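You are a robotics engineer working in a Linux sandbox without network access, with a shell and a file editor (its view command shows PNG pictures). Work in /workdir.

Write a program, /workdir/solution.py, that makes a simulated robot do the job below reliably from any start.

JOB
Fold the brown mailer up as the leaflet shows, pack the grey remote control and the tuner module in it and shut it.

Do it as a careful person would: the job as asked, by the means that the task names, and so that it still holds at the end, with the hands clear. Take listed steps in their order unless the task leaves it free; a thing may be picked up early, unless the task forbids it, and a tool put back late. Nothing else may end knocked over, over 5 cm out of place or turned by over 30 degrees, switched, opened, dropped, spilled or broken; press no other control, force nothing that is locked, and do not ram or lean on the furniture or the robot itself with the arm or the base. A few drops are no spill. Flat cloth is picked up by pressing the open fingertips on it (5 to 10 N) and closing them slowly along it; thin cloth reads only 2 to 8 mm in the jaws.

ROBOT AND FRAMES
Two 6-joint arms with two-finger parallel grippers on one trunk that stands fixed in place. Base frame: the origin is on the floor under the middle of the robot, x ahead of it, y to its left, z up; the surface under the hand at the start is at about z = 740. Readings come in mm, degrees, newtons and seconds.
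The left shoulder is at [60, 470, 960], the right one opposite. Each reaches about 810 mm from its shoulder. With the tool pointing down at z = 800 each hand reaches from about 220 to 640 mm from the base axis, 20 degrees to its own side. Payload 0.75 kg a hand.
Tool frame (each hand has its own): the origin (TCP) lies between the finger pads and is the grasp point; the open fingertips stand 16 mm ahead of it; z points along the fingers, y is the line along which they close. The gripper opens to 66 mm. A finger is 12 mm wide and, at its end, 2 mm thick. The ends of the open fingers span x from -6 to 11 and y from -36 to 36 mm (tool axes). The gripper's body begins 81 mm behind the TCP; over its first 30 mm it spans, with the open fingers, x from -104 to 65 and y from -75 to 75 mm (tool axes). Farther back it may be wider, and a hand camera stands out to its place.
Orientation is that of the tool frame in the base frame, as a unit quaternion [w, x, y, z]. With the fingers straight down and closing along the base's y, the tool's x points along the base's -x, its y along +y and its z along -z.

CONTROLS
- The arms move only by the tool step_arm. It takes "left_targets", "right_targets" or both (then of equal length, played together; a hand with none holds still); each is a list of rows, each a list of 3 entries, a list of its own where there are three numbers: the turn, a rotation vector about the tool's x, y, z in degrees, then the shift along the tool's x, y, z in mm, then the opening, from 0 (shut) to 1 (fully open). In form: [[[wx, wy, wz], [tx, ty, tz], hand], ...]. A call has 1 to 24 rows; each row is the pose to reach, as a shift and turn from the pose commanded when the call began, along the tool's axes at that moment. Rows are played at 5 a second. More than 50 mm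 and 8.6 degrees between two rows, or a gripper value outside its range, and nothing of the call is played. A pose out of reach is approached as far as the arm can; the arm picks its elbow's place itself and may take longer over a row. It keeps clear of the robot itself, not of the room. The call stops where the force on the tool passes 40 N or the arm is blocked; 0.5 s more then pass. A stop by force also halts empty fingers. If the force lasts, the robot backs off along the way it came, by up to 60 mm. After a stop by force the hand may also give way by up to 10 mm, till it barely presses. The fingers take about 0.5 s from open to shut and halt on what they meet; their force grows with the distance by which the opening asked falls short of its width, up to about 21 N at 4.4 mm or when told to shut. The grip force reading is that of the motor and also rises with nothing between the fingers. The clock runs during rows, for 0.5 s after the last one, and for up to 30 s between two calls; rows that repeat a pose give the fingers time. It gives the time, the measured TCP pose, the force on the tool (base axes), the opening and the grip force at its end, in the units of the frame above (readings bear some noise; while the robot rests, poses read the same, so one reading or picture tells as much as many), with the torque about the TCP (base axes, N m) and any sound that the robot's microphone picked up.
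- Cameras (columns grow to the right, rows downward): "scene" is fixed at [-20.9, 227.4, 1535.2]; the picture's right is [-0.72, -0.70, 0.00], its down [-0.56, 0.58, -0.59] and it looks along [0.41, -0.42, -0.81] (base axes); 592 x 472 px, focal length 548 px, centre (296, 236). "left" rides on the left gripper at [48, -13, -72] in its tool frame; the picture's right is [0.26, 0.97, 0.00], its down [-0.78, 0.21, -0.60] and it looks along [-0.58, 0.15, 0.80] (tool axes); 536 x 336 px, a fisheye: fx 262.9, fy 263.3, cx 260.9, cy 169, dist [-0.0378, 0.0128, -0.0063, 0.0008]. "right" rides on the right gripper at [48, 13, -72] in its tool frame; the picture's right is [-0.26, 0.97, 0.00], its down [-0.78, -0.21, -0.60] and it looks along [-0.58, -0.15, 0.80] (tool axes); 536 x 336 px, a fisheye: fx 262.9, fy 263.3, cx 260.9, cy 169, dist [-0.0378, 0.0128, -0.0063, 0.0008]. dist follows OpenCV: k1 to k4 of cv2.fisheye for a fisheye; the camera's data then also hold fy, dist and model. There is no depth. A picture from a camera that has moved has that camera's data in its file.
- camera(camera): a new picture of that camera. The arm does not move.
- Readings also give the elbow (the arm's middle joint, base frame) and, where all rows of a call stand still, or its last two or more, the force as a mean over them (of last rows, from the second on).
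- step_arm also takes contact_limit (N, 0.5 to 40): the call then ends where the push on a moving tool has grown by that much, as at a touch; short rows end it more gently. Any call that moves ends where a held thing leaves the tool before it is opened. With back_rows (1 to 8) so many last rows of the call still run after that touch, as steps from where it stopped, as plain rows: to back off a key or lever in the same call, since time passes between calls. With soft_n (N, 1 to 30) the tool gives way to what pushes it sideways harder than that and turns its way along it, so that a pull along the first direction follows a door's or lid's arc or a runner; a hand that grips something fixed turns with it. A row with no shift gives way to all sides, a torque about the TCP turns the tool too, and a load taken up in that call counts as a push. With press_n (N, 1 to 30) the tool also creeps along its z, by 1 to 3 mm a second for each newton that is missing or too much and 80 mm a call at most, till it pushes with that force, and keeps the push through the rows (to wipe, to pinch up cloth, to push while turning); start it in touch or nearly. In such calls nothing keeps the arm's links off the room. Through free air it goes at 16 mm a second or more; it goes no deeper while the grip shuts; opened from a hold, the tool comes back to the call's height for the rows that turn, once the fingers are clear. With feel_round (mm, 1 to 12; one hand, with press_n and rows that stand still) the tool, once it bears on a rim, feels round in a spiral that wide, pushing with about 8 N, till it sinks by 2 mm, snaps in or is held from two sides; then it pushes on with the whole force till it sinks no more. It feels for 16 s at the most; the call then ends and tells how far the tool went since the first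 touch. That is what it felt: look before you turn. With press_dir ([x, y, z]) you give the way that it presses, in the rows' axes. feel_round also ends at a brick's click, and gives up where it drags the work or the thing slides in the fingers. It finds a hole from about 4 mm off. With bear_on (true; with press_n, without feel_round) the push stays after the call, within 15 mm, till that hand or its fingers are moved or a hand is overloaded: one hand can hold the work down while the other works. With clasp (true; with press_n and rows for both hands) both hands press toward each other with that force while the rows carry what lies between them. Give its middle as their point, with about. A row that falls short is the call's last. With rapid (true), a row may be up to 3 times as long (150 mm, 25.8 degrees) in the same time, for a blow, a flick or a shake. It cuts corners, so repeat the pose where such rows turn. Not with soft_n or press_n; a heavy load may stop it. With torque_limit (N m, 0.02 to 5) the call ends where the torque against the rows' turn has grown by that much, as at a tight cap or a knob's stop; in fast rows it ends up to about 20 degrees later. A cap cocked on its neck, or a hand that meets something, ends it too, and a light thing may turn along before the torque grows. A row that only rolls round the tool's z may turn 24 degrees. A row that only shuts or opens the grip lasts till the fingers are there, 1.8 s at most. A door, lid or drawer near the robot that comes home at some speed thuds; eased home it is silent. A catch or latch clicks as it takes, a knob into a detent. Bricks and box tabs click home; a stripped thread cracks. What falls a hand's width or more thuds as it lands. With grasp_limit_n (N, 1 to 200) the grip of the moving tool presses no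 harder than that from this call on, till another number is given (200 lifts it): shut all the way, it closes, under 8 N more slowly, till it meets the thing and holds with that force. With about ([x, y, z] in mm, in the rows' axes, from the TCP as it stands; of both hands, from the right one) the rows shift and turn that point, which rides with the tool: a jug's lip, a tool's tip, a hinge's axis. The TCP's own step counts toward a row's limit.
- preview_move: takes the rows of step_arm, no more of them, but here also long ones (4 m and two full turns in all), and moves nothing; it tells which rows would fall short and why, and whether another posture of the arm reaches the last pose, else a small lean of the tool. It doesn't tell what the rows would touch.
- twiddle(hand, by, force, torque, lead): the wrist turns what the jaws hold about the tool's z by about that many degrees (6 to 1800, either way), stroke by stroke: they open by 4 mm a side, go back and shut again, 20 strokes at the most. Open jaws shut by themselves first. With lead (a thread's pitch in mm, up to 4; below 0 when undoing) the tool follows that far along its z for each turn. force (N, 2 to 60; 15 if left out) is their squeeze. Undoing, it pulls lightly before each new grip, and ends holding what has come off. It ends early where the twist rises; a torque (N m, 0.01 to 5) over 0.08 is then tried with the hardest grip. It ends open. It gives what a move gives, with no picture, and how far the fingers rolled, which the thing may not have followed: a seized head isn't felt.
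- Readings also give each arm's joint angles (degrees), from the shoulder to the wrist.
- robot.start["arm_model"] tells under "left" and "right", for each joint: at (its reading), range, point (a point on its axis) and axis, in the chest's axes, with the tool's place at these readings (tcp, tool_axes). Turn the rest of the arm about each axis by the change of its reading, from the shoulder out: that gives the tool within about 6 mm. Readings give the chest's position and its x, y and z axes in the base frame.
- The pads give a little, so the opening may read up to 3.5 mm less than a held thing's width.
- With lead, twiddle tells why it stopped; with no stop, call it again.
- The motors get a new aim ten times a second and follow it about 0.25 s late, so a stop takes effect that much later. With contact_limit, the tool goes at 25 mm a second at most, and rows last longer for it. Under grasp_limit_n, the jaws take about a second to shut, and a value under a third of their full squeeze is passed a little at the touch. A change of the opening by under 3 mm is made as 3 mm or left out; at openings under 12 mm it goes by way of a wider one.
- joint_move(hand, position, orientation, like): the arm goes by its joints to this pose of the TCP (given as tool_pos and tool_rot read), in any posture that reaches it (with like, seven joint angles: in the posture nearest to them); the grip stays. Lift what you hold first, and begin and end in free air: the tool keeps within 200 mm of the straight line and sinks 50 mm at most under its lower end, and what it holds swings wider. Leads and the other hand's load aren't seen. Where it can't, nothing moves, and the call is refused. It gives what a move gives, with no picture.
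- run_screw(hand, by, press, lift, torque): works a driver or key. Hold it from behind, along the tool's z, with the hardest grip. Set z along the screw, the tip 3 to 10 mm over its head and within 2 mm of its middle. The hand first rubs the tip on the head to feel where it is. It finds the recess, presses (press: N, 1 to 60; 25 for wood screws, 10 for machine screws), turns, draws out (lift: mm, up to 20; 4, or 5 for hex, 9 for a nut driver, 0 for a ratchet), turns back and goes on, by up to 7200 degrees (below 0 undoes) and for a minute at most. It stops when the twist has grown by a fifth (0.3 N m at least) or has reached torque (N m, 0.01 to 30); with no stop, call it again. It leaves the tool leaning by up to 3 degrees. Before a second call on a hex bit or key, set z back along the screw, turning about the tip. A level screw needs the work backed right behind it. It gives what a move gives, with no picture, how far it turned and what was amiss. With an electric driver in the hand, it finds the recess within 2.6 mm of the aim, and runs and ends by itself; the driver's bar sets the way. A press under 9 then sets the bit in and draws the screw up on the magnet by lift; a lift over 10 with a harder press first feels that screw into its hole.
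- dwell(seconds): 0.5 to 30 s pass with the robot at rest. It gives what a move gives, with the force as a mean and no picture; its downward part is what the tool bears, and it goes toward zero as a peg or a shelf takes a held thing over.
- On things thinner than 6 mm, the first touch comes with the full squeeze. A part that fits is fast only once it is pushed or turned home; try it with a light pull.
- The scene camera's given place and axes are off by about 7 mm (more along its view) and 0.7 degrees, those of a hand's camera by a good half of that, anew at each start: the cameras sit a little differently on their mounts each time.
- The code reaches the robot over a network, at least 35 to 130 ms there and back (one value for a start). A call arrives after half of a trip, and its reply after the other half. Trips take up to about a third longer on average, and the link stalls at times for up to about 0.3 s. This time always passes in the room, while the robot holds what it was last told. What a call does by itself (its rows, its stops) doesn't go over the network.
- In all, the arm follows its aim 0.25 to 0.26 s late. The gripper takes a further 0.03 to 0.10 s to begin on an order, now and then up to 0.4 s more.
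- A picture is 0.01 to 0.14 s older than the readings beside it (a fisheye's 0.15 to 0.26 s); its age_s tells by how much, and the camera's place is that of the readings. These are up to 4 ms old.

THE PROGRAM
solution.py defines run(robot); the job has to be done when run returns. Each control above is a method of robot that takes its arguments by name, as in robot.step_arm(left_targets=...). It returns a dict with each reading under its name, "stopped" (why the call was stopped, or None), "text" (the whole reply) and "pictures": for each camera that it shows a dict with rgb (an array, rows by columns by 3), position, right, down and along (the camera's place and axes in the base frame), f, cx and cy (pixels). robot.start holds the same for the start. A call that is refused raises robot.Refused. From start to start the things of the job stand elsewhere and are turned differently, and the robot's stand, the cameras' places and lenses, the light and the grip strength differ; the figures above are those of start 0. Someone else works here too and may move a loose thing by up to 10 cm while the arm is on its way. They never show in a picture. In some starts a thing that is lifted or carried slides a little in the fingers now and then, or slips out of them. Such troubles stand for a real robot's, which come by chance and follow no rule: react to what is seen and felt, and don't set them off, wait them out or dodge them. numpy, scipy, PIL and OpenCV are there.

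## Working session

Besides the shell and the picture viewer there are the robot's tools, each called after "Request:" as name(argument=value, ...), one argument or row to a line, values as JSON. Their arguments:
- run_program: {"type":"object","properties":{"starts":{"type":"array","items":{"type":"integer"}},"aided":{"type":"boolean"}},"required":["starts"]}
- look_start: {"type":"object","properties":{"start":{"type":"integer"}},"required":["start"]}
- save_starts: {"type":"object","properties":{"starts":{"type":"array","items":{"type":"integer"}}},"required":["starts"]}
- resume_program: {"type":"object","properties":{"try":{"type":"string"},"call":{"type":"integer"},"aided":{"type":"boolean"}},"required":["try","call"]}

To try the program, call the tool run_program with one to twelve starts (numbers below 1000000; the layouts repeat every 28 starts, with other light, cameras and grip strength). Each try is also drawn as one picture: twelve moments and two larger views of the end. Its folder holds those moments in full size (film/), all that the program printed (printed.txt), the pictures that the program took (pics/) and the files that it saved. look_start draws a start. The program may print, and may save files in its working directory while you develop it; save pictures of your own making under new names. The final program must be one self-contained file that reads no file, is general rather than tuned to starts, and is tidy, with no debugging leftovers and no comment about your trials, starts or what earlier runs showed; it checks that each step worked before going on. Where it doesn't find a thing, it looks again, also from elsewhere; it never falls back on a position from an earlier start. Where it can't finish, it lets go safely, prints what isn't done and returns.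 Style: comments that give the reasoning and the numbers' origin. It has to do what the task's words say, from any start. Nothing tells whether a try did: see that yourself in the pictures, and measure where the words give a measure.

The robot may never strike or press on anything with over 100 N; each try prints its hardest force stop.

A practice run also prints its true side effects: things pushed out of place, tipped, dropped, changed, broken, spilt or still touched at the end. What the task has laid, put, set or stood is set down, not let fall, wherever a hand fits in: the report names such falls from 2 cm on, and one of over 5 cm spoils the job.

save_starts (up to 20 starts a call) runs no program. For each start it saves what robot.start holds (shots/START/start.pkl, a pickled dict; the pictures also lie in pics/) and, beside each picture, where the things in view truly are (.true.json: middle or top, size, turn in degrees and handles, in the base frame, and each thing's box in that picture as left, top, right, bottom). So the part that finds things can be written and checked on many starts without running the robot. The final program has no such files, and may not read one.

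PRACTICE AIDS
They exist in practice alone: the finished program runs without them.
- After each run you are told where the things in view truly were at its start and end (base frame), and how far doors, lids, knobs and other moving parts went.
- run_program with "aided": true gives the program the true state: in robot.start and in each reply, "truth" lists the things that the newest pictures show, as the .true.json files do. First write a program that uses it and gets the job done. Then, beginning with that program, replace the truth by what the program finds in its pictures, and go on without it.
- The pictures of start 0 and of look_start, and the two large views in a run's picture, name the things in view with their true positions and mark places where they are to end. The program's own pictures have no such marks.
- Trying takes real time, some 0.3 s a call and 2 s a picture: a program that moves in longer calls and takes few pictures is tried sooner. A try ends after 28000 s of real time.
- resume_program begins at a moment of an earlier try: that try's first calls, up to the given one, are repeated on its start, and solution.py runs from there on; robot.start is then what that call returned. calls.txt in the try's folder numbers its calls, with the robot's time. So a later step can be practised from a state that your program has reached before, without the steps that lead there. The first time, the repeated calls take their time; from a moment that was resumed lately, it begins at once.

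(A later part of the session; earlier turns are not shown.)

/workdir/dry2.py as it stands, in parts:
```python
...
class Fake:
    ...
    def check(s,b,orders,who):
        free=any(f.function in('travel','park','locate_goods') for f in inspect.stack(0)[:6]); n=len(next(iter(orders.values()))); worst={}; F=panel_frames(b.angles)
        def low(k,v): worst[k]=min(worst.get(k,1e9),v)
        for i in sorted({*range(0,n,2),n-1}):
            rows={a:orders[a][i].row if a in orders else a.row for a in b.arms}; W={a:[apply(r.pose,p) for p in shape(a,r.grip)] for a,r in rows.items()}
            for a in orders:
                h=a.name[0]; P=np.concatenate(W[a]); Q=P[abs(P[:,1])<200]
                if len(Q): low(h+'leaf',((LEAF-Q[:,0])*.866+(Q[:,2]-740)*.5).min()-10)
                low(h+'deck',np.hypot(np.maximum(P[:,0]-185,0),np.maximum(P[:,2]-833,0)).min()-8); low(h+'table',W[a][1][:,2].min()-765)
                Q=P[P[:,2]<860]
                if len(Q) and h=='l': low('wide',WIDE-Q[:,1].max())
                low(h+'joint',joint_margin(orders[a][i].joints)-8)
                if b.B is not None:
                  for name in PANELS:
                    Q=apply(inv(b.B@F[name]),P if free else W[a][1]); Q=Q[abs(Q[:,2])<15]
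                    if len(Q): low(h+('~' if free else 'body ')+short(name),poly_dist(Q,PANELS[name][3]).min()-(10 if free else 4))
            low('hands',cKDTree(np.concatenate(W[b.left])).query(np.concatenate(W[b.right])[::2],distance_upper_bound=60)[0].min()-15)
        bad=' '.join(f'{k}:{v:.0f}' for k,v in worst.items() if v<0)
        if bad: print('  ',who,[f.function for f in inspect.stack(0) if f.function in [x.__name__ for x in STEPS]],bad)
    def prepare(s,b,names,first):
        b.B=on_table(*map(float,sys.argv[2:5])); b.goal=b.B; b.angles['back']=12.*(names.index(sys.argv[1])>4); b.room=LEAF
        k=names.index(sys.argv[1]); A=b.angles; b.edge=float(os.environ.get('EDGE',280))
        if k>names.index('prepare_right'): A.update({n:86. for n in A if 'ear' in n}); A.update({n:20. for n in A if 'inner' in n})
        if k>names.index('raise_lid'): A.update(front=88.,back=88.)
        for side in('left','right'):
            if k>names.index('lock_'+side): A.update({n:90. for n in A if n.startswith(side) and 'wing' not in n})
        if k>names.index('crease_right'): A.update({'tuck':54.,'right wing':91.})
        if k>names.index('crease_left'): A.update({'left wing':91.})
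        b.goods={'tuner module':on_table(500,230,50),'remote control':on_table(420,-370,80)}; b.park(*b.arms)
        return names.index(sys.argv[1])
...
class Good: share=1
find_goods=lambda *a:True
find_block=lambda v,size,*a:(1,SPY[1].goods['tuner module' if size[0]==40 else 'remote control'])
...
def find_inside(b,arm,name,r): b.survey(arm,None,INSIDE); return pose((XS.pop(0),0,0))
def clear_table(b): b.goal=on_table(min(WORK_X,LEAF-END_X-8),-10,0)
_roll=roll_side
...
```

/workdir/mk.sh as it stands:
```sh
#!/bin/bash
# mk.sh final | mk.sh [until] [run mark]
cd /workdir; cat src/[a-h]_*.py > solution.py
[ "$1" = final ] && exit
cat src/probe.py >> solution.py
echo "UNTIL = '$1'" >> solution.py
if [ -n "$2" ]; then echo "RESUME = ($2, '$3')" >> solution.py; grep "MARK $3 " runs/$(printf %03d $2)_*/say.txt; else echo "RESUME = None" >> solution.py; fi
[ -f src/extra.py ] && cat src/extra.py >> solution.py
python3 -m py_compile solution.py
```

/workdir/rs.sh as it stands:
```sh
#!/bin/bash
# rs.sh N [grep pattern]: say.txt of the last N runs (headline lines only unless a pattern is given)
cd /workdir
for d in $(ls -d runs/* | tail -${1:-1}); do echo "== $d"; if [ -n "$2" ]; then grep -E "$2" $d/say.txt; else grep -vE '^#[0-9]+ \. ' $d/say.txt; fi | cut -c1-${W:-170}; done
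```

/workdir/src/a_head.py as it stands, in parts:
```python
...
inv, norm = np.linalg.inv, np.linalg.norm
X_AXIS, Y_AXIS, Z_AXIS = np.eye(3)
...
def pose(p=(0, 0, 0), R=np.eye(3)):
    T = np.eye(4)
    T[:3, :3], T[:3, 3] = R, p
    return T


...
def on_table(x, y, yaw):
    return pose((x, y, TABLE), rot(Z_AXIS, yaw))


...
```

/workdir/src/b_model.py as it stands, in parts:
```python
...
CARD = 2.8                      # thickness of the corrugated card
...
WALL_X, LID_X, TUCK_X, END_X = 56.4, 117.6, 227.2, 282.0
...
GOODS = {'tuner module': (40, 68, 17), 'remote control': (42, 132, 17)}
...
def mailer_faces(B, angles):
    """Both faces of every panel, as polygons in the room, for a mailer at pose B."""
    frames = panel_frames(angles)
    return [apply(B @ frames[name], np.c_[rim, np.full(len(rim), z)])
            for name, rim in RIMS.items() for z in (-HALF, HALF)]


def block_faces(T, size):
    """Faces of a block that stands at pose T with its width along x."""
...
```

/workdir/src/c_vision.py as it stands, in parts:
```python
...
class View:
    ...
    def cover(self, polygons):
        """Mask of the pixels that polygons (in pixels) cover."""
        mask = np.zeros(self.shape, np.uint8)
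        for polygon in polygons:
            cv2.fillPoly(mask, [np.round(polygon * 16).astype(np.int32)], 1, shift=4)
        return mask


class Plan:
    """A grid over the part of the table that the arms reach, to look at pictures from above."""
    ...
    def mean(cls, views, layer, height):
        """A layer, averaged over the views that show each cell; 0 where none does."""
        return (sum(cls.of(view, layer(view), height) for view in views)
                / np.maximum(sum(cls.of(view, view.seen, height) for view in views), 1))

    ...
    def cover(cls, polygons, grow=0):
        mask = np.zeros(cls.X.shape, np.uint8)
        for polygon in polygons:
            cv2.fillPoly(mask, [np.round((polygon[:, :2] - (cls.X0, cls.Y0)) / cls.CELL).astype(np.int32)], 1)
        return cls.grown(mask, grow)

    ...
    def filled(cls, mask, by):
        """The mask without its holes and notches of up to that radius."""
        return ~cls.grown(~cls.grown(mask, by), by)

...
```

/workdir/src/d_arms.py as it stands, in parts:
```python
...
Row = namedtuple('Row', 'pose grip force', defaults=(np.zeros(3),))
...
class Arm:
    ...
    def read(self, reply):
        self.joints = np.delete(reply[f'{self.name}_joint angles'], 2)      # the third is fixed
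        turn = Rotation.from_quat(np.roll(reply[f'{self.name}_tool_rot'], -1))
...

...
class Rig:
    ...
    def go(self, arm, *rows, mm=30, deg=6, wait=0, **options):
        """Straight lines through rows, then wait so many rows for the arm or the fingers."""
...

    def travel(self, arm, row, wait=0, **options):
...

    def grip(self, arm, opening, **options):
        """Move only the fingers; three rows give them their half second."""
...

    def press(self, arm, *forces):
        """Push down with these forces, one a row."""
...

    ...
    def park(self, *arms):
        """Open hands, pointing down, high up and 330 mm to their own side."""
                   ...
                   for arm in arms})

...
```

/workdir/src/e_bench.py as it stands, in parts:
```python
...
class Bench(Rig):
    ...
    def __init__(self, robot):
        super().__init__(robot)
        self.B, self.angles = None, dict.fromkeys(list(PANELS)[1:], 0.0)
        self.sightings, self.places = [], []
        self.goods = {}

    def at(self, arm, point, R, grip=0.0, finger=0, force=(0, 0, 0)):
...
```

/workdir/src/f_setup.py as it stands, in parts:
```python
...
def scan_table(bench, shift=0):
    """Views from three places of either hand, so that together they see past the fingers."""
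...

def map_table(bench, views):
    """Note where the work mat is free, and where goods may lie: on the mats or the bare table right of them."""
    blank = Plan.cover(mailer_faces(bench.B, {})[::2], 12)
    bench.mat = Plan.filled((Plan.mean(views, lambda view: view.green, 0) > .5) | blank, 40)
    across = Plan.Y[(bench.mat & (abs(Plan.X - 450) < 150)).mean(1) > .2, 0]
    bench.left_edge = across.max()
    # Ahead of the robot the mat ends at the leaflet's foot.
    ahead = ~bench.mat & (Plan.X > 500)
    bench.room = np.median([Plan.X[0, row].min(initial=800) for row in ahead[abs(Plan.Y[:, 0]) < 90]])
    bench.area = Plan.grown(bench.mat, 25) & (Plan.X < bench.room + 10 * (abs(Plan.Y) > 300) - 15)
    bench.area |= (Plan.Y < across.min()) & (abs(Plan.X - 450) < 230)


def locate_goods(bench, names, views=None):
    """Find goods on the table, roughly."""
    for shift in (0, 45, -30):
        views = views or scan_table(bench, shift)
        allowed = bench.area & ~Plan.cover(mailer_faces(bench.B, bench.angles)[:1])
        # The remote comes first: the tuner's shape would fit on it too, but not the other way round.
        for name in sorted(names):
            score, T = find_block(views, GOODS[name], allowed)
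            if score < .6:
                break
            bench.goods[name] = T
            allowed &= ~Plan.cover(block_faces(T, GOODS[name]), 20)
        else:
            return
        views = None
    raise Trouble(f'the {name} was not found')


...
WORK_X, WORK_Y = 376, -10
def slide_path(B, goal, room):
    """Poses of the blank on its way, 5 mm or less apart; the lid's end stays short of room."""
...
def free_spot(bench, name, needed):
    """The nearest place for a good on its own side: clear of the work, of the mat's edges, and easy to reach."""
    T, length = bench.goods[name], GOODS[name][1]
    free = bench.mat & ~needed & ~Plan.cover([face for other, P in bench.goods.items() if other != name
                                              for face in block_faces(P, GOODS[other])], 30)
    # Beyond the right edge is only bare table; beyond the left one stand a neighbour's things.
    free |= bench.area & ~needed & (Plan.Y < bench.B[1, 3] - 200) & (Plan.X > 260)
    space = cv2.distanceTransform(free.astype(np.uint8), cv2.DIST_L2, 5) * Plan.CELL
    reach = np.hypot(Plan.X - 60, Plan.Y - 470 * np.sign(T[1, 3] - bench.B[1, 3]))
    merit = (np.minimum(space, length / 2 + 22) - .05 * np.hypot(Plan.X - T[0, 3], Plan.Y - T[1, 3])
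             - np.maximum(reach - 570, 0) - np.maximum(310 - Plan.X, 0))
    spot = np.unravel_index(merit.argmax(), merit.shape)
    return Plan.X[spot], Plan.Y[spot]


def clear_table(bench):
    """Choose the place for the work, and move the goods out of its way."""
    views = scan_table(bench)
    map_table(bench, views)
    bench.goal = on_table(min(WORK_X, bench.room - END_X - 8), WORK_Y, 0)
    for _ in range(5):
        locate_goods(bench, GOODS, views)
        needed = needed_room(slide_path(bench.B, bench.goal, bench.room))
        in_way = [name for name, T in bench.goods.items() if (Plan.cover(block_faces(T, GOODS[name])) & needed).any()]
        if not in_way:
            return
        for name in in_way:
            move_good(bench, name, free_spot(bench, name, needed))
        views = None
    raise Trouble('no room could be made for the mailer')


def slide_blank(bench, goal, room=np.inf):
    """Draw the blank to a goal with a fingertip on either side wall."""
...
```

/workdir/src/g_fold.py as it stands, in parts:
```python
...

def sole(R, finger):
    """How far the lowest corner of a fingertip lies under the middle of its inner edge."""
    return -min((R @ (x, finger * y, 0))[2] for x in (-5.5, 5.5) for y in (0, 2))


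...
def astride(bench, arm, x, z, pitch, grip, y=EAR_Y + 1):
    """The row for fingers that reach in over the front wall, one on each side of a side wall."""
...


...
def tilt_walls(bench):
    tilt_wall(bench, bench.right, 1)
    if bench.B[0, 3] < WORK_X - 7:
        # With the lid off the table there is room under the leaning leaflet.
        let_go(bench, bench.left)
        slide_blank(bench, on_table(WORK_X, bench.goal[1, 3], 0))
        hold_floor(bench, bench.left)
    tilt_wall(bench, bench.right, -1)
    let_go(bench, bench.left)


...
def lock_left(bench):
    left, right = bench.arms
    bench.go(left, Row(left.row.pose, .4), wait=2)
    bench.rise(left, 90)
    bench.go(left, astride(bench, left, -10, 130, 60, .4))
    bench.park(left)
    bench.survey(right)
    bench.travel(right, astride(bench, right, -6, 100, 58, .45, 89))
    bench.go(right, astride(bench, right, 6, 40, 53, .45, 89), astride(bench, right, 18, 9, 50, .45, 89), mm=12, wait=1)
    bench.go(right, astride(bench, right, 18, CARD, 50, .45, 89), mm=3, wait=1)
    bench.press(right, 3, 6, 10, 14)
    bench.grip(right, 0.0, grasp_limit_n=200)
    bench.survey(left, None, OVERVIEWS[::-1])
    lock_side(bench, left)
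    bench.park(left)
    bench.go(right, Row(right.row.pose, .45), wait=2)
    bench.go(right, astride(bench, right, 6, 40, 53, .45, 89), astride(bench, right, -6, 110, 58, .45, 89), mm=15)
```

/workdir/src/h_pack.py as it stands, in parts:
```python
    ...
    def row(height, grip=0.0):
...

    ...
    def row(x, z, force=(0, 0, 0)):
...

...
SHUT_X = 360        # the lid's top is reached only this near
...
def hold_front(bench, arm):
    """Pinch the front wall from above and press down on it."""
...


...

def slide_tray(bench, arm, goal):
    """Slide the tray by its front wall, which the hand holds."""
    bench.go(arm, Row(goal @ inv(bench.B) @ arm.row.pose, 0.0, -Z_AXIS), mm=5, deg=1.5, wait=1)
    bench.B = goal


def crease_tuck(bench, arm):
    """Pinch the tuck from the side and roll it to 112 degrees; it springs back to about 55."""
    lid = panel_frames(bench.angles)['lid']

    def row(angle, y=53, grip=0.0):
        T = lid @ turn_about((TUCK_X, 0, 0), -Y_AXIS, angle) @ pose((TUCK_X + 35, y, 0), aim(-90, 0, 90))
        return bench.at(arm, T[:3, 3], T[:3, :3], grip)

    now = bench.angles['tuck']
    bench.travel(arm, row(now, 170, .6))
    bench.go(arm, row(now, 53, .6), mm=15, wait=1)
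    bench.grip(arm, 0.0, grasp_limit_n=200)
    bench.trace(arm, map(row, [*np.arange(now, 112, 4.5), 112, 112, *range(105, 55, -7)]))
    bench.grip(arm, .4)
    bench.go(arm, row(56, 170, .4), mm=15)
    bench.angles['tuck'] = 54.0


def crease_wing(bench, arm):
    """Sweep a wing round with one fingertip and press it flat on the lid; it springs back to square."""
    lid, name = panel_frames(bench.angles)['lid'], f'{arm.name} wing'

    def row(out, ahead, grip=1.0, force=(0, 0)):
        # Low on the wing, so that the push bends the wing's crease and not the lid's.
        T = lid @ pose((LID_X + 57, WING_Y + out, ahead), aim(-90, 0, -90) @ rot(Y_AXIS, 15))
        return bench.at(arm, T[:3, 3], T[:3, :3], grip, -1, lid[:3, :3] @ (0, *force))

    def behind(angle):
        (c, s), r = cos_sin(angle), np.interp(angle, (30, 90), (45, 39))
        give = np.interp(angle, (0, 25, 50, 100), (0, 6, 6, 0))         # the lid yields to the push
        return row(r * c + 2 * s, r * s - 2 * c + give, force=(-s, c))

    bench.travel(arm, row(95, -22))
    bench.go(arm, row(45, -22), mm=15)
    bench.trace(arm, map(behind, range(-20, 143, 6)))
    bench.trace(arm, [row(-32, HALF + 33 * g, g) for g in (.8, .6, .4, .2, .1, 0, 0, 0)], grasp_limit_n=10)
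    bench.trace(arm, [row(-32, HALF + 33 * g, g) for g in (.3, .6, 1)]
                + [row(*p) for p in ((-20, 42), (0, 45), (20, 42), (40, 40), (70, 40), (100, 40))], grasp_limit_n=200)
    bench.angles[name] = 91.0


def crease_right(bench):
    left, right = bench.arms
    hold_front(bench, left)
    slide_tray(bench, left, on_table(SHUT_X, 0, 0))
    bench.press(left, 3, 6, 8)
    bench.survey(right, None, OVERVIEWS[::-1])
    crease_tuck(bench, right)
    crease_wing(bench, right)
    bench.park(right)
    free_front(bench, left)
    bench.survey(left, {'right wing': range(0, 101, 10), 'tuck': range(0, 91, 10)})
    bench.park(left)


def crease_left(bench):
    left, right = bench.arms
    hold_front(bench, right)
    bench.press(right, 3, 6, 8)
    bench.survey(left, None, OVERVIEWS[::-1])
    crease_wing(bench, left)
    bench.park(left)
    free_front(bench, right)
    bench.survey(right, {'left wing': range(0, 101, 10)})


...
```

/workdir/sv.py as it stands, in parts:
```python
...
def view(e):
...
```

View /workdir/v/a.png

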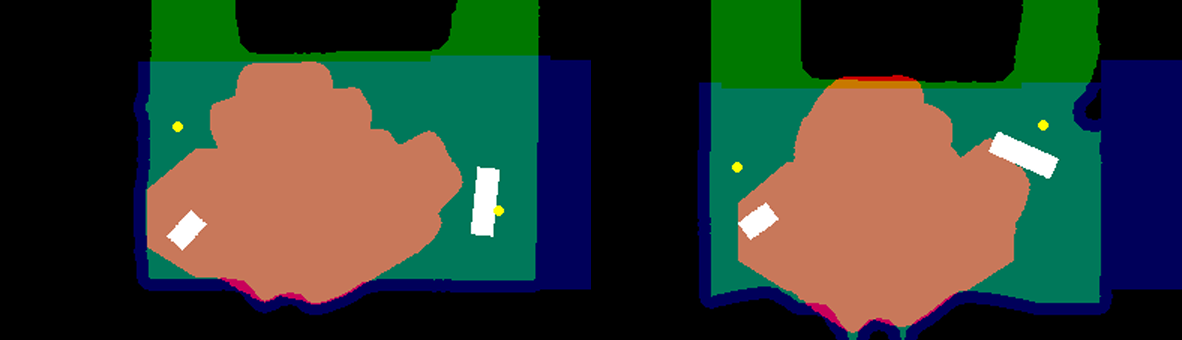

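```bash
cd /workdir && python3 - <<'E'
s=open('src/f_setup.py').read()
a=s.index("def map_table("); b=s.index("def locate_goods(")
s=s[:a]+'''def map_table(bench, views):
    """Note how far the green mat is free: up to the leaflet's foot, and up to a neighbour's place on the left."""
    blank = Plan.cover(mailer_faces(bench.B, {})[::2], 12)
    bench.mat = Plan.filled((Plan.mean(views, lambda view: view.green, 0) > .5) | blank, 40)
    bench.left_edge = Plan.Y[(bench.mat & (abs(Plan.X - 450) < 150)).mean(1) > .2].max()
    ahead = ~bench.mat & (Plan.X > 500)
    bench.room = np.median([Plan.X[0, row].min(initial=800) for row in ahead[abs(Plan.Y[:, 0]) < 90]])
    bench.area = bench.mat | (Plan.X > 260) & (Plan.X < bench.room - 15) & (Plan.Y < bench.left_edge + 45)


'''+s[b:]
s=s.replace('''    free = bench.mat & ~needed & ~Plan.cover([face for other, P in bench.goods.items() if other != name
                                              for face in block_faces(P, GOODS[other])], 30)
    # Beyond the right edge is only bare table; beyond the left one stand a neighbour's things.
    free |= bench.area & ~needed & (Plan.Y < bench.B[1, 3] - 200) & (Plan.X > 260)
''','''    others = Plan.cover([block_faces(P, GOODS[other])[0] for other, P in bench.goods.items() if other != name], 30)
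    free = bench.area & (Plan.Y < bench.left_edge) & ~needed & ~others
''')
open('src/f_setup.py','w').write(s)

s=open('src/e_bench.py').read()
s=s.replace("        self.goods = {}\n","""        self.goods = {}         # name: pose, while it lies on the table
        self.mat = self.area = self.room = self.left_edge = None        # see map_table
""")
open('src/e_bench.py','w').write(s)

s=open('src/g_fold.py').read()
s=s.replace('''def sole(R, finger):''','''def slide_tray(bench, arm, x, y):
    """Slide the mailer by the wall that the hand holds, and set it square."""
    goal = on_table(x, y, 0)
    bench.go(arm, Row(goal @ inv(bench.B) @ arm.row.pose, 0.0, -Z_AXIS), mm=5, deg=1.5, wait=1)
    bench.B = goal


def sole(R, finger):''')
s=s.replace('''    bench.go(right, astride(bench, right, 18, CARD, 50, .45, 89), mm=3, wait=1)
''','''    # The left hand's body will reach 363 mm out, and the neighbour's things begin 35 mm beyond the mat.
    aside = max(bench.left_edge - 335, -70)
    if aside < WORK_Y - 5:
        bench.grip(right, 0.0, grasp_limit_n=200)
        slide_tray(bench, right, WORK_X, aside)
        bench.go(right, astride(bench, right, 18, 9, 50, .45, 89), wait=2)
    bench.go(right, astride(bench, right, 18, CARD, 50, .45, 89), mm=3, wait=1)
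''')
s=s.replace('''    bench.park(left)
    bench.go(right, Row(right.row.pose, .45), wait=2)
''','''    bench.park(left)
    bench.press(right, 8, 4, 1)
    slide_tray(bench, right, WORK_X, WORK_Y)
    bench.go(right, Row(right.row.pose, .45), wait=2)
''')
s=s.replace("slide_blank(bench, on_table(WORK_X, bench.goal[1, 3], 0))","slide_blank(bench, on_table(WORK_X, WORK_Y, 0))")
open('src/g_fold.py','w').write(s)

s=open('src/h_pack.py').read()
a=s.index("def slide_tray("); b=s.index("def crease_tuck(")
s=s[:a]+s[b:]
s=s.replace("slide_tray(bench, left, on_table(SHUT_X, 0, 0))","slide_tray(bench, left, SHUT_X, 0)")
s=s.replace('''    hold_front(bench, right)
    bench.press''','''    hold_front(bench, right)
    # The left hand will lie level, 12 cm over the table, and has to clear the neighbour's things.
    slide_tray(bench, right, SHUT_X, min(bench.left_edge - 305, 0))
    bench.press''')
s=s.replace('''    bench.travel(arm, row(95, -22))
    bench.go(arm, row(45, -22), mm=15)
''','''    bench.travel(arm, Row(pose(50 * Z_AXIS) @ row(130, -22).pose, 1.0))
    bench.go(arm, row(80, -22), row(45, -22), mm=15)
''')
open('src/h_pack.py','w').write(s)

s=open('src/f_setup.py').read()
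s=s.replace('''    bench.goal = on_table(min(WORK_X, bench.room - END_X - 8), WORK_Y, 0)
''','''    goal = on_table(min(WORK_X, bench.room - END_X - 8), WORK_Y, 0)
''').replace("slide_path(bench.B, bench.goal, bench.room))","slide_path(bench.B, goal, bench.room))").replace('''        if not in_way:
            return
''','''        if not in_way:
            return goal
''').replace('''    clear_table(bench)
    slide_blank(bench, bench.goal, bench.room)''','''    slide_blank(bench, clear_table(bench), bench.room)''')
open('src/f_setup.py','w').write(s)
s=open('dry2.py').read()
s=s.replace("b.edge=float","b.left_edge=float").replace("def clear_table(b): b.goal=on_table(","def clear_table(b): return on_table(").replace("find_goods=lambda *a:True","locate_goods=lambda b,*a:scan_table(b)").replace("'locate_goods')","'scan_table')")
open('dry2.py','w').write(s)
E
./mk.sh && EDGE=265 WIDE=300 LEAF=660 timeout 500 python3 dry2.py make_room 372 -133 31 | grep -v "roll_side\|shut_lid"
```

```text
   prop_front:3 ['raise_walls'] ltable:-9 lbody front:-2
   prop_front:4 ['raise_walls'] ltable:-16 lbody front:-5 lbody lfear:-3
   prop_front:5 ['raise_walls'] ltable:-16 lbody front:-5 lbody lfear:-3
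   raise_back:15 ['raise_lid'] ltable:-16 lbody front:-5 lbody lfear:-3
   lock_left:2 ['lock_left'] ltable:-16 lbody front:-5 lbody lfear:-3
   lock_left:15 ['lock_left'] rbody front:-0
   lock_left:16 ['lock_left'] rbody front:-0
   lock_left:17 ['lock_left'] rbody front:-0
   lock_left:21 ['lock_left'] rbody front:-0
   slide_tray:3 ['lock_left'] rbody front:-0
   lock_left:23 ['lock_left'] rbody front:-0
   pick:8 ['pack_tuner'] wide:-12
   pick:13 ['pack_tuner'] wide:-8
   slide_tray:3 ['crease_left'] rbody rwin:-4
ok
309 calls 724.1999999999999 s
```

Request:
run_program(
  starts=[8,25],
  aided=true,
)

```text
start 8: the program ran to its end; ended at 596 s after 297 calls; force stops 0; side effects: mailer is still touched; mailer right side is still touched; mailer right inner is still touched; mailer right roll is still touched; picture: runs/078_start8/film.png
truly, at the start (base frame, mm): brown mailer middle [372.0, -133.0, 741.0], turned -59.0 degrees; grey remote control middle [409.0, -410.0, 749.0], turned 88.0 degrees; brown mailer inside top [375.0, -131.0, 743.0], turned -59.0 degrees; tuner module middle [347.0, 184.0, 748.0], turned -135.0 degrees; brown mailer left wall top middle [290.0, 2.0, 741.0], turned to 0.0 degrees (shut 90.0, open 0.0); brown mailer left inner wall middle [273.0, 31.0, 741.0], turned to 0.0 degrees (shut 90.0, open 0.0); brown mailer left outer wall middle [308.0, -27.0, 741.0], turned to -0.0 degrees (shut 90.0, open 0.0); brown mailer left back ear middle [386.0, 10.0, 741.0], turned to 0.0 degrees (shut 90.0, open 0.0); brown mailer left front ear middle [239.0, -79.0, 741.0], turned to -0.0 degrees (shut 90.0, open 0.0); brown mailer right front ear middle [358.0, -275.0, 741.0], turned to -0.0 degrees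 (shut 90.0, open 0.0); brown mailer right wall top middle [454.0, -268.0, 741.0], turned to 0.0 degrees (shut 90.0, open 0.0); brown mailer right outer wall middle [436.0, -239.0, 741.0], turned to -0.0 degrees (shut 90.0, open 0.0); brown mailer right inner wall middle [471.0, -296.0, 741.0], turned to 0.0 degrees (shut 90.0, open 0.0); brown mailer left lid wing middle [466.0, 46.0, 741.0], turned to 0.0 degrees (shut 90.0, open 0.0); brown mailer back wall middle [447.0, -88.0, 741.0], turned to -0.0 degrees (shut 90.0, open 0.0); brown mailer front wall middle [298.0, -178.0, 741.0], turned to 0.0 degrees (shut 90.0, open 0.0)
truly, at the end (base frame, mm): brown mailer middle [383.0, -64.0, 742.0], turned -92.0 degrees; grey remote control middle [409.0, -410.0, 749.0], turned 88.0 degrees; brown mailer inside top [387.0, -64.0, 743.0], turned -92.0 degrees; tuner module middle [541.0, 207.0, 748.0], turned -180.0 degrees; brown mailer right outer wall middle [380.0, -158.0, 772.0], turned to 89.7 degrees (shut 90.0, open 0.0); brown mailer right inner wall middle [380.0, -151.0, 772.0], turned to 90.4 degrees (shut 90.0, open 0.0); brown mailer right back ear middle [413.0, -155.0, 772.0], turned to 89.5 degrees (shut 90.0, open 0.0); brown mailer right wall top middle [380.0, -154.0, 802.0], turned to 90.0 degrees (shut 90.0, open 0.0); brown mailer left inner wall middle [387.0, 44.0, 807.0], turned to 75.7 degrees (shut 90.0, open 0.0); brown mailer left front ear middle [354.0, 29.0, 772.0], turned to 84.6 degrees (shut 90.0, open 0.0); brown mailer left wall top middle [388.0, 70.0, 791.0], turned to 31.3 degrees (shut 90.0, open 0.0); brown mailer left outer wall middle [387.0, 49.0, 765.0], turned to 48.2 degrees (shut 90.0, open 0.0); brown mailer left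 lid wing middle [451.0, 38.0, 858.0], turned to 0.0 degrees (shut 90.0, open 0.0); brown mailer left back ear middle [419.0, 27.0, 772.0], turned to 83.8 degrees (shut 90.0, open 0.0); brown mailer back wall middle [441.0, -66.0, 772.0], turned to 87.0 degrees (shut 90.0, open 0.0); brown mailer front wall middle [326.0, -62.0, 772.0], turned to 88.0 degrees (shut 90.0, open 0.0)
truly, parts that move: brown mailer left wall top turns from 90 (shut) to 0 (open) degrees: 0 at the start, 0 to 60.5 on the way, 31.3 at the end; brown mailer left inner wall turns from 90 (shut) to 0 (open) degrees: 0 at the start, 0 to 135.6 on the way, 75.7 at the end; brown mailer left outer wall turns from 90 (shut) to 0 (open) degrees: -0 at the start, -0 to 90.5 on the way, 48.2 at the end; brown mailer left back ear turns from 90 (shut) to 0 (open) degrees: 0 at the start, 0 to 165.3 on the way, 83.8 at the end; brown mailer left front ear turns from 90 (shut) to 0 (open) degrees: -0 at the start, -0 to 163.8 on the way, 84.6 at the end; brown mailer right front ear turns from 90 (shut) to 0 (open) degrees: -0 at the start, -0 to 163.5 on the way, 89.5 at the end; brown mailer right wall top turns from 90 (shut) to 0 (open) degrees: 0 at the start, 0 to 98.4 on the way, 90 at the end; brown mailer right outer wall turns from 90 (shut) to 0 (open) degrees: -0 at the start, -0 to 90.5 on the way, 89.7 at the end
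#297 FAIL ['lock_left:1359', 'lock_side:1292'] Trouble('the tabs of the left wall did not click home')

start 25: the program ran to its end; ended at 935 s after 454 calls; force stops 0; side effects: none; picture: runs/078_start25/film.png
truly, at the start (base frame, mm): brown mailer middle [335.0, -102.0, 741.0], turned -50.0 degrees; grey remote control middle [503.0, -306.0, 749.0], turned 152.0 degrees; brown mailer inside top [338.0, -99.0, 743.0], turned -50.0 degrees; tuner module middle [361.0, 227.0, 748.0], turned 34.0 degrees; brown mailer left back ear middle [328.0, 41.0, 741.0], turned to 0.0 degrees (shut 90.0, open 0.0); brown mailer left lid wing middle [402.0, 89.0, 741.0], turned to 0.0 degrees (shut 90.0, open 0.0); brown mailer back wall middle [402.0, -46.0, 741.0], turned to -0.0 degrees (shut 90.0, open 0.0); brown mailer left outer wall middle [256.0, -6.0, 741.0], turned to -0.0 degrees (shut 90.0, open 0.0); brown mailer lid middle [468.0, 8.0, 741.0], turned to -0.0 degrees (shut 90.0, open 0.0); brown mailer left wall top middle [234.0, 20.0, 741.0], turned to 0.0 degrees (shut 90.0, open 0.0); brown mailer right front ear middle [342.0, -245.0, 741.0], turned to -0.0 degrees (shut 90.0, open 0.0); brown mailer left inner wall middle [213.0, 46.0, 741.0], turned to 0.0 degrees (shut 90.0, open 0.0); brown mailer right inner wall middle [456.0, -249.0, 741.0], turned to 0.0 degrees (shut 90.0, open 0.0); brown mailer right wall top middle [435.0, -223.0, 741.0], turned to 0.0 degrees (shut 90.0, open 0.0); brown mailer right outer wall middle [414.0, -197.0, 741.0], turned to -0.0 degrees (shut 90.0, open 0.0); brown mailer tuck flap middle [531.0, 60.0, 741.0], turned to -0.0 degrees (shut 90.0, open 0.0)
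truly, at the end (base frame, mm): brown mailer middle [387.0, 2.0, 741.0], turned -88.0 degrees; grey remote control middle [415.0, 4.0, 752.0], turned 2.0 degrees; brown mailer inside top [391.0, 2.0, 743.0], turned -88.0 degrees; tuner module middle [353.0, 2.0, 751.0], turned 2.0 degrees; brown mailer tuck flap middle [328.0, -1.0, 864.0], turned to 44.6 degrees (shut 90.0, open 0.0); brown mailer right lid wing middle [387.0, -80.0, 818.0], turned to 91.9 degrees (shut 90.0, open 0.0); brown mailer lid middle [398.0, 2.0, 835.0], turned to 52.2 degrees (shut 90.0, open 0.0); brown mailer right wall top middle [391.0, -89.0, 802.0], turned to 92.2 degrees (shut 90.0, open 0.0); brown mailer front wall middle [331.0, -1.0, 772.0], turned to 90.9 degrees (shut 90.0, open 0.0); brown mailer right inner wall middle [390.0, -85.0, 772.0], turned to 87.1 degrees (shut 90.0, open 0.0); brown mailer right outer wall middle [391.0, -92.0, 772.0], turned to 89.6 degrees (shut 90.0, open 0.0); lens brush middle [325.0, 377.0, 789.0], turned -90.0 degrees; brown mailer left lid wing middle [381.0, 82.0, 818.0], turned to 93.6 degrees (shut 90.0, open 0.0); brown mailer left wall top middle [384.0, 92.0, 802.0], turned to 93.5 degrees (shut 90.0, open 0.0); air blower middle [400.0, 377.0, 796.0], turned -90.0 degrees; brown mailer back wall middle [443.0, 4.0, 772.0], turned to 91.2 degrees (shut 90.0, open 0.0)
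truly, parts that move: brown mailer left back ear turns from 90 (shut) to 0 (open) degrees: 0 at the start, 0 to 162.7 on the way, 89.5 at the end; brown mailer left lid wing turns from 90 (shut) to 0 (open) degrees: 0 at the start, 0 to 172 on the way, 93.6 at the end; brown mailer back wall turns from 90 (shut) to 0 (open) degrees: -0 at the start, -0 to 91.3 on the way, 91.2 at the end; brown mailer left outer wall turns from 90 (shut) to 0 (open) degrees: -0 at the start, -0.1 to 90.4 on the way, 89.6 at the end; brown mailer lid turns from 90 (shut) to 0 (open) degrees: -0 at the start, -2.5 to 87.1 on the way, 52.2 at the end; brown mailer left wall top turns from 90 (shut) to 0 (open) degrees: 0 at the start, 0 to 98.8 on the way, 93.5 at the end; brown mailer right front ear turns from 90 (shut) to 0 (open) degrees: -0 at the start, -0 to 165.3 on the way, 89.5 at the end; brown mailer left inner wall turns from 90 (shut) to 0 (open) degrees: 0 at the start, 0 to 109.4 on the way, 85.7 at the end
#454 FAIL ['shut_lid:1588'] Trouble('the lid did not stay shut')
```

```bash
cd /workdir && W=200 ./rs.sh 2
```

```text
== runs/078_start25
#23 MARK set_up t 42.0 real 19 
#32 MAP room 639.0 edge 322.0
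#32 SPOT remote control [ 534. -353.]
#34 BLOCK _fit_block:3 n259 s0.96 e0.33 [ 499. -304.  152.] off [-4.4  2.1 -0.4]
#36 BLOCK _fit_block:3 n190 s0.96 e0.27 [ 501. -301.  152.] off [-2.3  4.8 -0.4]
#42 SPOT tuner module [468. 265.]
#44 BLOCK _fit_block:3 n205 s0.91 e0.25 [359. 222.  33.] off [-2.  -5.3 -1.3]
#46 BLOCK _fit_block:3 n169 s0.94 e0.24 [359. 223.  34.] off [-2.1 -3.8 -0.3]
#69 SURVEY slide_blank:25 r True n452 s0.99 e0.23 B [347. -20.   7.] off [-6.5  2.7  0.2] 
#76 SURVEY slide_blank:25 r True n495 s1.00 e0.21 B [350. -14.   2.] off [-6.6  1.7  0.2] 
#114 MARK make_room t 205.2 real 95 
#120 SURVEY prepare_side:6 l True n388 s0.95 e0.23 B [352. -15.   2.] off [-6.1  0.6  0.2] 
#153 SURVEY prepare_side:15 l True n400 s0.95 e0.23 B [353. -15.   3.] off [-5.3  0.6 -0.2] lfear=83/83 lbear=84/84 ltop=0/7 linn=25/18
#156 MARK prepare_left t 301.4 real 142 
#162 SURVEY prepare_side:6 r True n476 s0.97 e0.19 B [355. -14.   3.] off [-5.2  0.6 -0.1] ltop=0/7 linn=28/18
#195 SURVEY prepare_side:15 r True n464 s0.97 e0.21 B [355. -15.   3.] off [-5.6 -0.3 -0.3] ltop=0/7 linn=28/18 rfear=86/85 rbear=86/87 rinn=7/9
#206 SURVEY prepare_side:15 r True n471 s0.96 e0.21 B [355. -16.   2.] off [-5.2 -0.6  0.1] ltop=0/7 linn=28/18 rfear=86/85 rbear=87/87 rout=0/6 rinn=30/23
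#206 MARK prepare_right t 418.4 real 194 
#214 SURVEY tilt_wall:19 r True n433 s0.90 e0.22 B [353. -17.   1.] off [-5.3 -0.8 -0.1] back=17/16 ltop=0/7 linn=29/18 rout=0/6 rinn=30/22
#224 SURVEY slide_blank:25 r True n491 s0.95 e0.24 B [377.  -9.   0.] off [-5.  -0.9  0.5] ltop=0/7 linn=28/18 rinn=28/22
#235 SURVEY tilt_wall:19 r True n412 s0.91 e0.22 B [377. -10.   1.] off [-5.5  0.3 -0.2] front=23/23 ltop=0/7 linn=28/18 rinn=28/22
#237 MARK tilt_walls t 483.1 real 221 
#242 SURVEY raise_walls:3 r True n412 s0.94 e0.21 B [378. -11.   1.] off [-5.3 -0.  -0.1] ltop=0/7 linn=27/18 rinn=28/22
#252 SURVEY raise_walls:6 l True n275 s0.86 e0.15 B [380. -14.   2.] off [-5.   0.2  0.2] front=91/88 ltop=0/7 linn=27/18 rinn=32/22
#258 MARK raise_walls t 524.6 real 242 
#261 SURVEY raise_lid:2 r True n298 s0.93 e0.21 B [381. -19.   1.] off [-5.2 -0.5 -0.1] front=85/88 ltop=0/7 linn=26/18 rinn=29/22
#269 SURVEY raise_lid:4 r True n284 s0.73 e0.56 B [386. -15.   4.] off [-4.   0.8 -0.2] front=81/88 back=88/88 lfear=83/88 ltop=0/7 linn=29/18
#269 MARK raise_lid t 551.9 real 257 
#283 HEARD click, click
#291 MARK lock_right t 593.3 real 280 
#298 SURVEY lock_left:6 r True n252 s0.88 e0.21 B [384. -17.   3.] off [-5.2  0.7  0.2] front=79/90 ltop=0/7 linn=28/18
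#306 SURVEY lock_left:18 l True n298 s0.82 e0.31 B [386. -18.   1.] off [-5.9 -1.2 -0.7] front=83/90 ltop=0/7 linn=24/18
#321 HEARD click, click
#333 MARK lock_left t 671.9 real 320 
#336 SURVEY pack_tuner:1 r True n202 s0.82 e0.21 B [377. -12.  -0.] off [-4.8  0.2 -0.4] 
#347 BLOCK _fit_block:3 n188 s0.92 e0.25 [467. 264.   3.] off [-4.7 -6.9  0. ]
#349 BLOCK _fit_block:3 n173 s0.96 e0.33 [467. 266.   4.] off [-5.4 -5.2  0.5]
#360 SURVEY find_inside:2 l True n273 s0.87 e0.15 B [372. -13.  -1.] off [-7.7 -1.5  0.3] 
#360 BLOCK _fit_block:3 n162 s0.94 e0.20 [392. -13.  -2.] off [-6.9 -9.4 -0.8]
#367 SURVEY find_inside:2 l True n279 s0.89 e0.20 B [370. -12.  -1.] off [-6.6 -0.3 -0.5] 
#367 BLOCK _fit_block:3 n171 s0.94 e0.16 [358. -14.  -1.] off [-6.8 -8.5  0.1]
#374 SURVEY find_inside:2 l True n286 s0.90 e0.20 B [370. -12.  -1.] off [-6.5  0.2 -0.6] 
#374 BLOCK _fit_block:3 n183 s0.95 e0.20 [348. -13.  -1.] off [-7.  -7.9 -0.1]
#375 MARK pack_tuner t 743.9 real 350 
#377 BLOCK _fit_block:3 n260 s0.96 e0.24 [ 533. -358.    1.] off [-3.8  2.1  0.4]
#379 BLOCK _fit_block:3 n188 s0.94 e0.24 [ 533. -355.    1.] off [-4.3  5.2  0.4]
#391 SURVEY find_inside:2 r True n391 s0.98 e0.18 B [371. -11.  -0.] off [-6.5  0.5 -0.1] 
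#391 BLOCK _fit_block:3 n252 s0.94 e0.13 [404.  -8.   0.] off [-6.1  0.3  0.2]
#392 MARK pack_remote t 779.3 real 364 
#399 SURVEY crease_right:5 r True n222 s0.81 e0.26 B [361.  -0.  -0.] off [-5.4 -0.4 -0.3] 
#419 SURVEY crease_right:10 l True n187 s0.85 e0.21 B [360.   1.   0.] off [-6.2  0.   0.4] tuck=39/52 rwin=90/92
#420 MARK crease_right t 854.4 real 401 
#427 SURVEY crease_left:6 l True n174 s0.65 e0.15 B [361.   1.   0.] off [-6.2  0.2 -0.7] front=85/90 tuck=40/52
#439 SURVEY crease_left:10 r True n176 s0.94 e0.17 B [362.  -1.   0.] off [-5.4  0.4  0.4] tuck=42/52 lwin=90/94
#439 MARK crease_left t 902.9 real 425 
#444 STOP stopped in row 9 (right hand): the held thing left the tool; the commanded pose is now the
#454 SURVEY shut_lid:43 r True n160 s0.94 e0.16 B [382.   1.   2.] off [-5.4 -0.5  0.2] front=85/91 lid=36/52 tuck=90/45
#454 FAIL ['shut_lid:1588'] Trouble('the lid did not stay shut')
== runs/078_start8
#23 MARK set_up t 41.9 real 19 
#32 MAP room 693.0 edge 268.0
#32 SPOT tuner module [540. 211.]
#34 BLOCK _fit_block:3 n202 s0.91 e0.31 [340. 187.  44.] off [-7.2  2.7 -0.9]
#36 BLOCK _fit_block:3 n146 s0.83 e0.19 [339. 188.  44.] off [-7.5  3.7 -0.7]
#59 SURVEY slide_blank:25 r True n440 s1.00 e0.22 B [381. -21.   6.] off [-6.3 -1.2 -1. ] 
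#66 SURVEY slide_blank:25 r True n415 s1.00 e0.22 B [379. -11.   1.] off [-4.6 -2.1 -0.1] 
#104 MARK make_room t 187.0 real 89 
#110 SURVEY prepare_side:6 l True n363 s0.98 e0.28 B [381. -11.   1.] off [-3.8 -3.3 -0.1] 
#143 SURVEY prepare_side:15 l True n380 s0.99 e0.27 B [383. -11.   1.] off [-3.5 -2.  -0.8] lfear=85/84 lbear=86/86 linn=25/25
#146 MARK prepare_left t 283.6 real 134 
#152 SURVEY prepare_side:6 r True n385 s0.93 e0.24 B [385. -10.   1.] off [-1.8 -3.4 -1.2] 
#185 SURVEY prepare_side:15 r True n408 s0.95 e0.19 B [385. -10.   1.] off [-3.3 -3.1 -0.2] rfear=85/84 rbear=85/86 rinn=25/22
#185 MARK prepare_right t 377.7 real 178 
#193 SURVEY tilt_wall:19 r True n395 s0.89 e0.25 B [383. -11.  -0.] off [-3.4 -2.8 -0.4] back=16/16
#201 SURVEY tilt_wall:19 r True n368 s0.90 e0.29 B [383. -12.  -0.] off [-3.  -2.5 -0.2] front=24/23
#203 MARK tilt_walls t 410.7 real 195 
#208 SURVEY raise_walls:3 r True n390 s0.94 e0.23 B [384. -12.   0.] off [-3.4 -2.5  0. ] 
#218 SURVEY raise_walls:6 l True n257 s0.78 e0.23 B [385. -16.   1.] off [-4.4 -1.9 -0.4] front=92/87
#224 MARK raise_walls t 452.4 real 215 
#227 SURVEY raise_lid:2 r True n316 s0.95 e0.21 B [386. -22.  -1.] off [-3.6 -3.8 -0.7] front=89/88
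#235 SURVEY raise_lid:4 r True n305 s0.82 e0.52 B [391. -18.   2.] off [-3.1 -1.4 -0. ] back=88/88 lfear=81/89
#235 MARK raise_lid t 479.5 real 228 
#250 HEARD click, click
#257 MARK lock_right t 520.2 real 251 
#264 SURVEY lock_left:6 r True n247 s0.95 e0.23 B [389. -18.   2.] off [-3.8 -2.  -0.3] 
#275 SURVEY lock_left:18 l True n268 s0.75 e0.34 B [379. -68.  -3.] off [-3.5 -4.1 -1.1] 
#297 FAIL ['lock_left:1359', 'lock_side:1292'] Trouble('the tabs of the left wall did not click home')
```

```bash
cd /workdir && awk -F'[# ]' '$2>=268 && $2<=297' runs/078_start8/say.txt | cut -c1-150; echo; awk -F'[# ]' '$2>=307 && $2<=326' runs/078_start25/say.txt | cut -c1-150; ls runs/078_start8 runs/078_start8/film
```

```text
#268 . lock_left:12 r [20.7 90.7 11.3] F [-4  4  4] w 8.4 
#269 . slide_tray:3 r [  1.7 137.8  11.1] F [ 4 -6 -4] w 8.4  B[378 -63   0]
#270 . lock_left:14 r [19.4 89.7 10.9] F [ 1 -4 -4] w 29.4 
#271 . lock_left:15 r [20.3 89.1  7.5] F [-3  5  7] w 29.4 
#272 . lock_left:16 r [18.8 89.4  5. ] F [ 0  0 25] w 29.4  B[380 -64   0]
#273 . lock_left:17 r [18.6 90.   5. ] F [-2  2 25] w 8.4  B[383 -64  -2]
#274 . lock_left:18 l [-42.8 148.3 189.7] F [-4  7 -2] w 66.0 
#275 SURVEY lock_left:18 l True n268 s0.75 e0.34 B [379. -68.  -3.] off [-3.5 -4.1 -1.1] 
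#276 . roll_side:13 l [-22.8 229.8  45.2] F [ 2 -1  3] w 0.0 lout=0
#277 . roll_side:14 l [-24.3 223.2  10.4] F [-3  3  4] w 0.0 
#278 . roll_side:15 l [-21.3 172.2  33.8] F [-5  6  3] w 0.0 lout=8 ltop=11 linn=54
#280 . roll_side:16 l [-21.6  84.2  77.2] F [-7 12  5] w 0.0 lfear=90 lbear=91 lout=90 ltop=23 linn=45
#281 . roll_side:19 l [-21.6  92.8  75.4] F [ 5 -9  2] w 24.3 lbear=89 lout=86 linn=52
#282 . roll_side:23 l [-21.6  88.9  68. ] F [-4  6  5] w 27.6 lout=90 linn=70
#283 . roll_side:23 l [-21.2  86.8  57.5] F [-4  7  4] w 27.6 ltop=27 linn=99
#284 . roll_side:23 l [-21.6  81.7  40.7] F [-5  9  4] w 29.4 ltop=22 linn=120
#285 . roll_side:23 l [-20.   82.4  31.9] F [-6 11  4] w 29.7 linn=131
#286 . roll_side:23 l [-19.6  85.2  31.7] F [-7 11  4] w 24.3 linn=136
#287 . roll_side:23 l [-19.2  87.7  32.1] F [ 6 -9 -1] w 17.4 ltop=34 linn=131
#288 . roll_side:23 l [-19.3  89.   33.6] F [ 7 -9 -1] w 12.9 ltop=42 linn=128
#289 . roll_side:24 l [-20.3  91.5  32.5] F [-4  8  2] w 8.1 ltop=57 linn=122
#290 . roll_side:27 l [-20.6  91.3  26.1] F [ 1  1 17] w 8.7 ltop=60 linn=120
#291 . roll_side:27 l [-21.1  91.3  19.4] F [ 1  3 17] w 9.0 
#292 . roll_side:28 l [-24.   92.3  15.3] F [ 0 -2 -6] w 26.1 ltop=50
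#293 . roll_side:29 l [-21.6  94.4  76.3] F [ 0  0 -4] w 25.8 lfear=86 lbear=87 lout=58 ltop=32 linn=77
#294 . roll_side:30 l [-23.1  88.9  78.6] F [-4  7  1] w 0.0 lout=52
#295 . roll_side:31 l [-22.1  87.2  70.1] F [ 1 -1  4] w 0.0 lout=50 linn=85
#296 . roll_side:32 l [-22.9  88.1  66.3] F [-1  6 26] w 0.0 linn=88
#297 . roll_side:33 l [-24.3  89.4  88.1] F [ 1  0 -4] w 0.0 lbear=84 lout=48 linn=76
#297 FAIL ['lock_left:1359', 'lock_side:1292'] Trouble('the tabs of the left wall did not click home')

#307 . roll_side:13 l [-22.6 229.8  45. ] F [ 2 -1  2] w 0.0 
#308 . roll_side:14 l [-23.7 223.9  10.4] F [-4  2  5] w 0.0 
#309 . roll_side:15 l [-22.3 172.2  33.4] F [-3  5  5] w 0.0 lout=9 ltop=20 linn=42
#311 . roll_side:16 l [-22.1  82.3  76.2] F [-4 11  5] w 0.0 lbear=90 lout=90 ltop=34 linn=34 lfear=90
#312 . roll_side:19 l [-20.9  93.6  75.1] F [ 4 -7  2] w 24.5 lout=86 ltop=32 linn=37
#313 . roll_side:23 l [-21.   90.6  67.7] F [-4  6  5] w 27.7 lout=88 ltop=46 linn=42
#314 . roll_side:23 l [-21.3  89.   56.2] F [-4  7  3] w 27.6 ltop=80 linn=39
#315 . roll_side:23 l [-21.8  83.5  40.7] F [-5  9  5] w 28.1 lout=90 ltop=98 linn=42
#316 . roll_side:23 l [-20.   82.8  32.5] F [-6 11  5] w 31.5 linn=50
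#317 . roll_side:23 l [-19.9  86.7  31.9] F [-4 10  6] w 23.6 linn=60
#318 . roll_side:23 l [-18.6  88.3  32.8] F [ 4 -7  3] w 17.9 ltop=82 linn=84
#319 . roll_side:23 l [-18.3  91.4  32.8] F [ 6 -8 -2] w 9.9 ltop=71 linn=109
#320 . roll_side:24 l [-19.4  92.4  33. ] F [-3  8  2] w 8.4 ltop=80 linn=100
#321 HEARD click, click
#321 . roll_side:27 l [-19.5  91.9  29.3] F [ 2  0 20] w 9.1 
#322 . roll_side:27 l [-21.8  92.4  15.4] F [ 3  0 14] w 9.1 
#323 . roll_side:28 l [-25.4  95.7  10. ] F [ 1 -3 -4] w 26.0 ltop=82 linn=98
#324 . roll_side:29 l [-22.9  93.6  73.6] F [-1  0 -5] w 26.0 
#325 . roll_side:30 l [-23.8  90.1  76.1] F [-2  4 -2] w 0.0 back=89
#326 . roll_side:31 l [-21.9  87.7  69.2] F [ 2 -1  3] w 0.0 
runs/078_start8:
calls.txt
film
film.png
log.pkl
pics
printed.txt
say.txt
solution.py
states.pkl

runs/078_start8/film:
00_0s.png
01_22s.png
02_48s.png
03_85s.png
04_112s.png
05_144s.png
06_183s.png
07_229s.png
08_288s.png
09_389s.png
10_483s.png
11_596s.png
```

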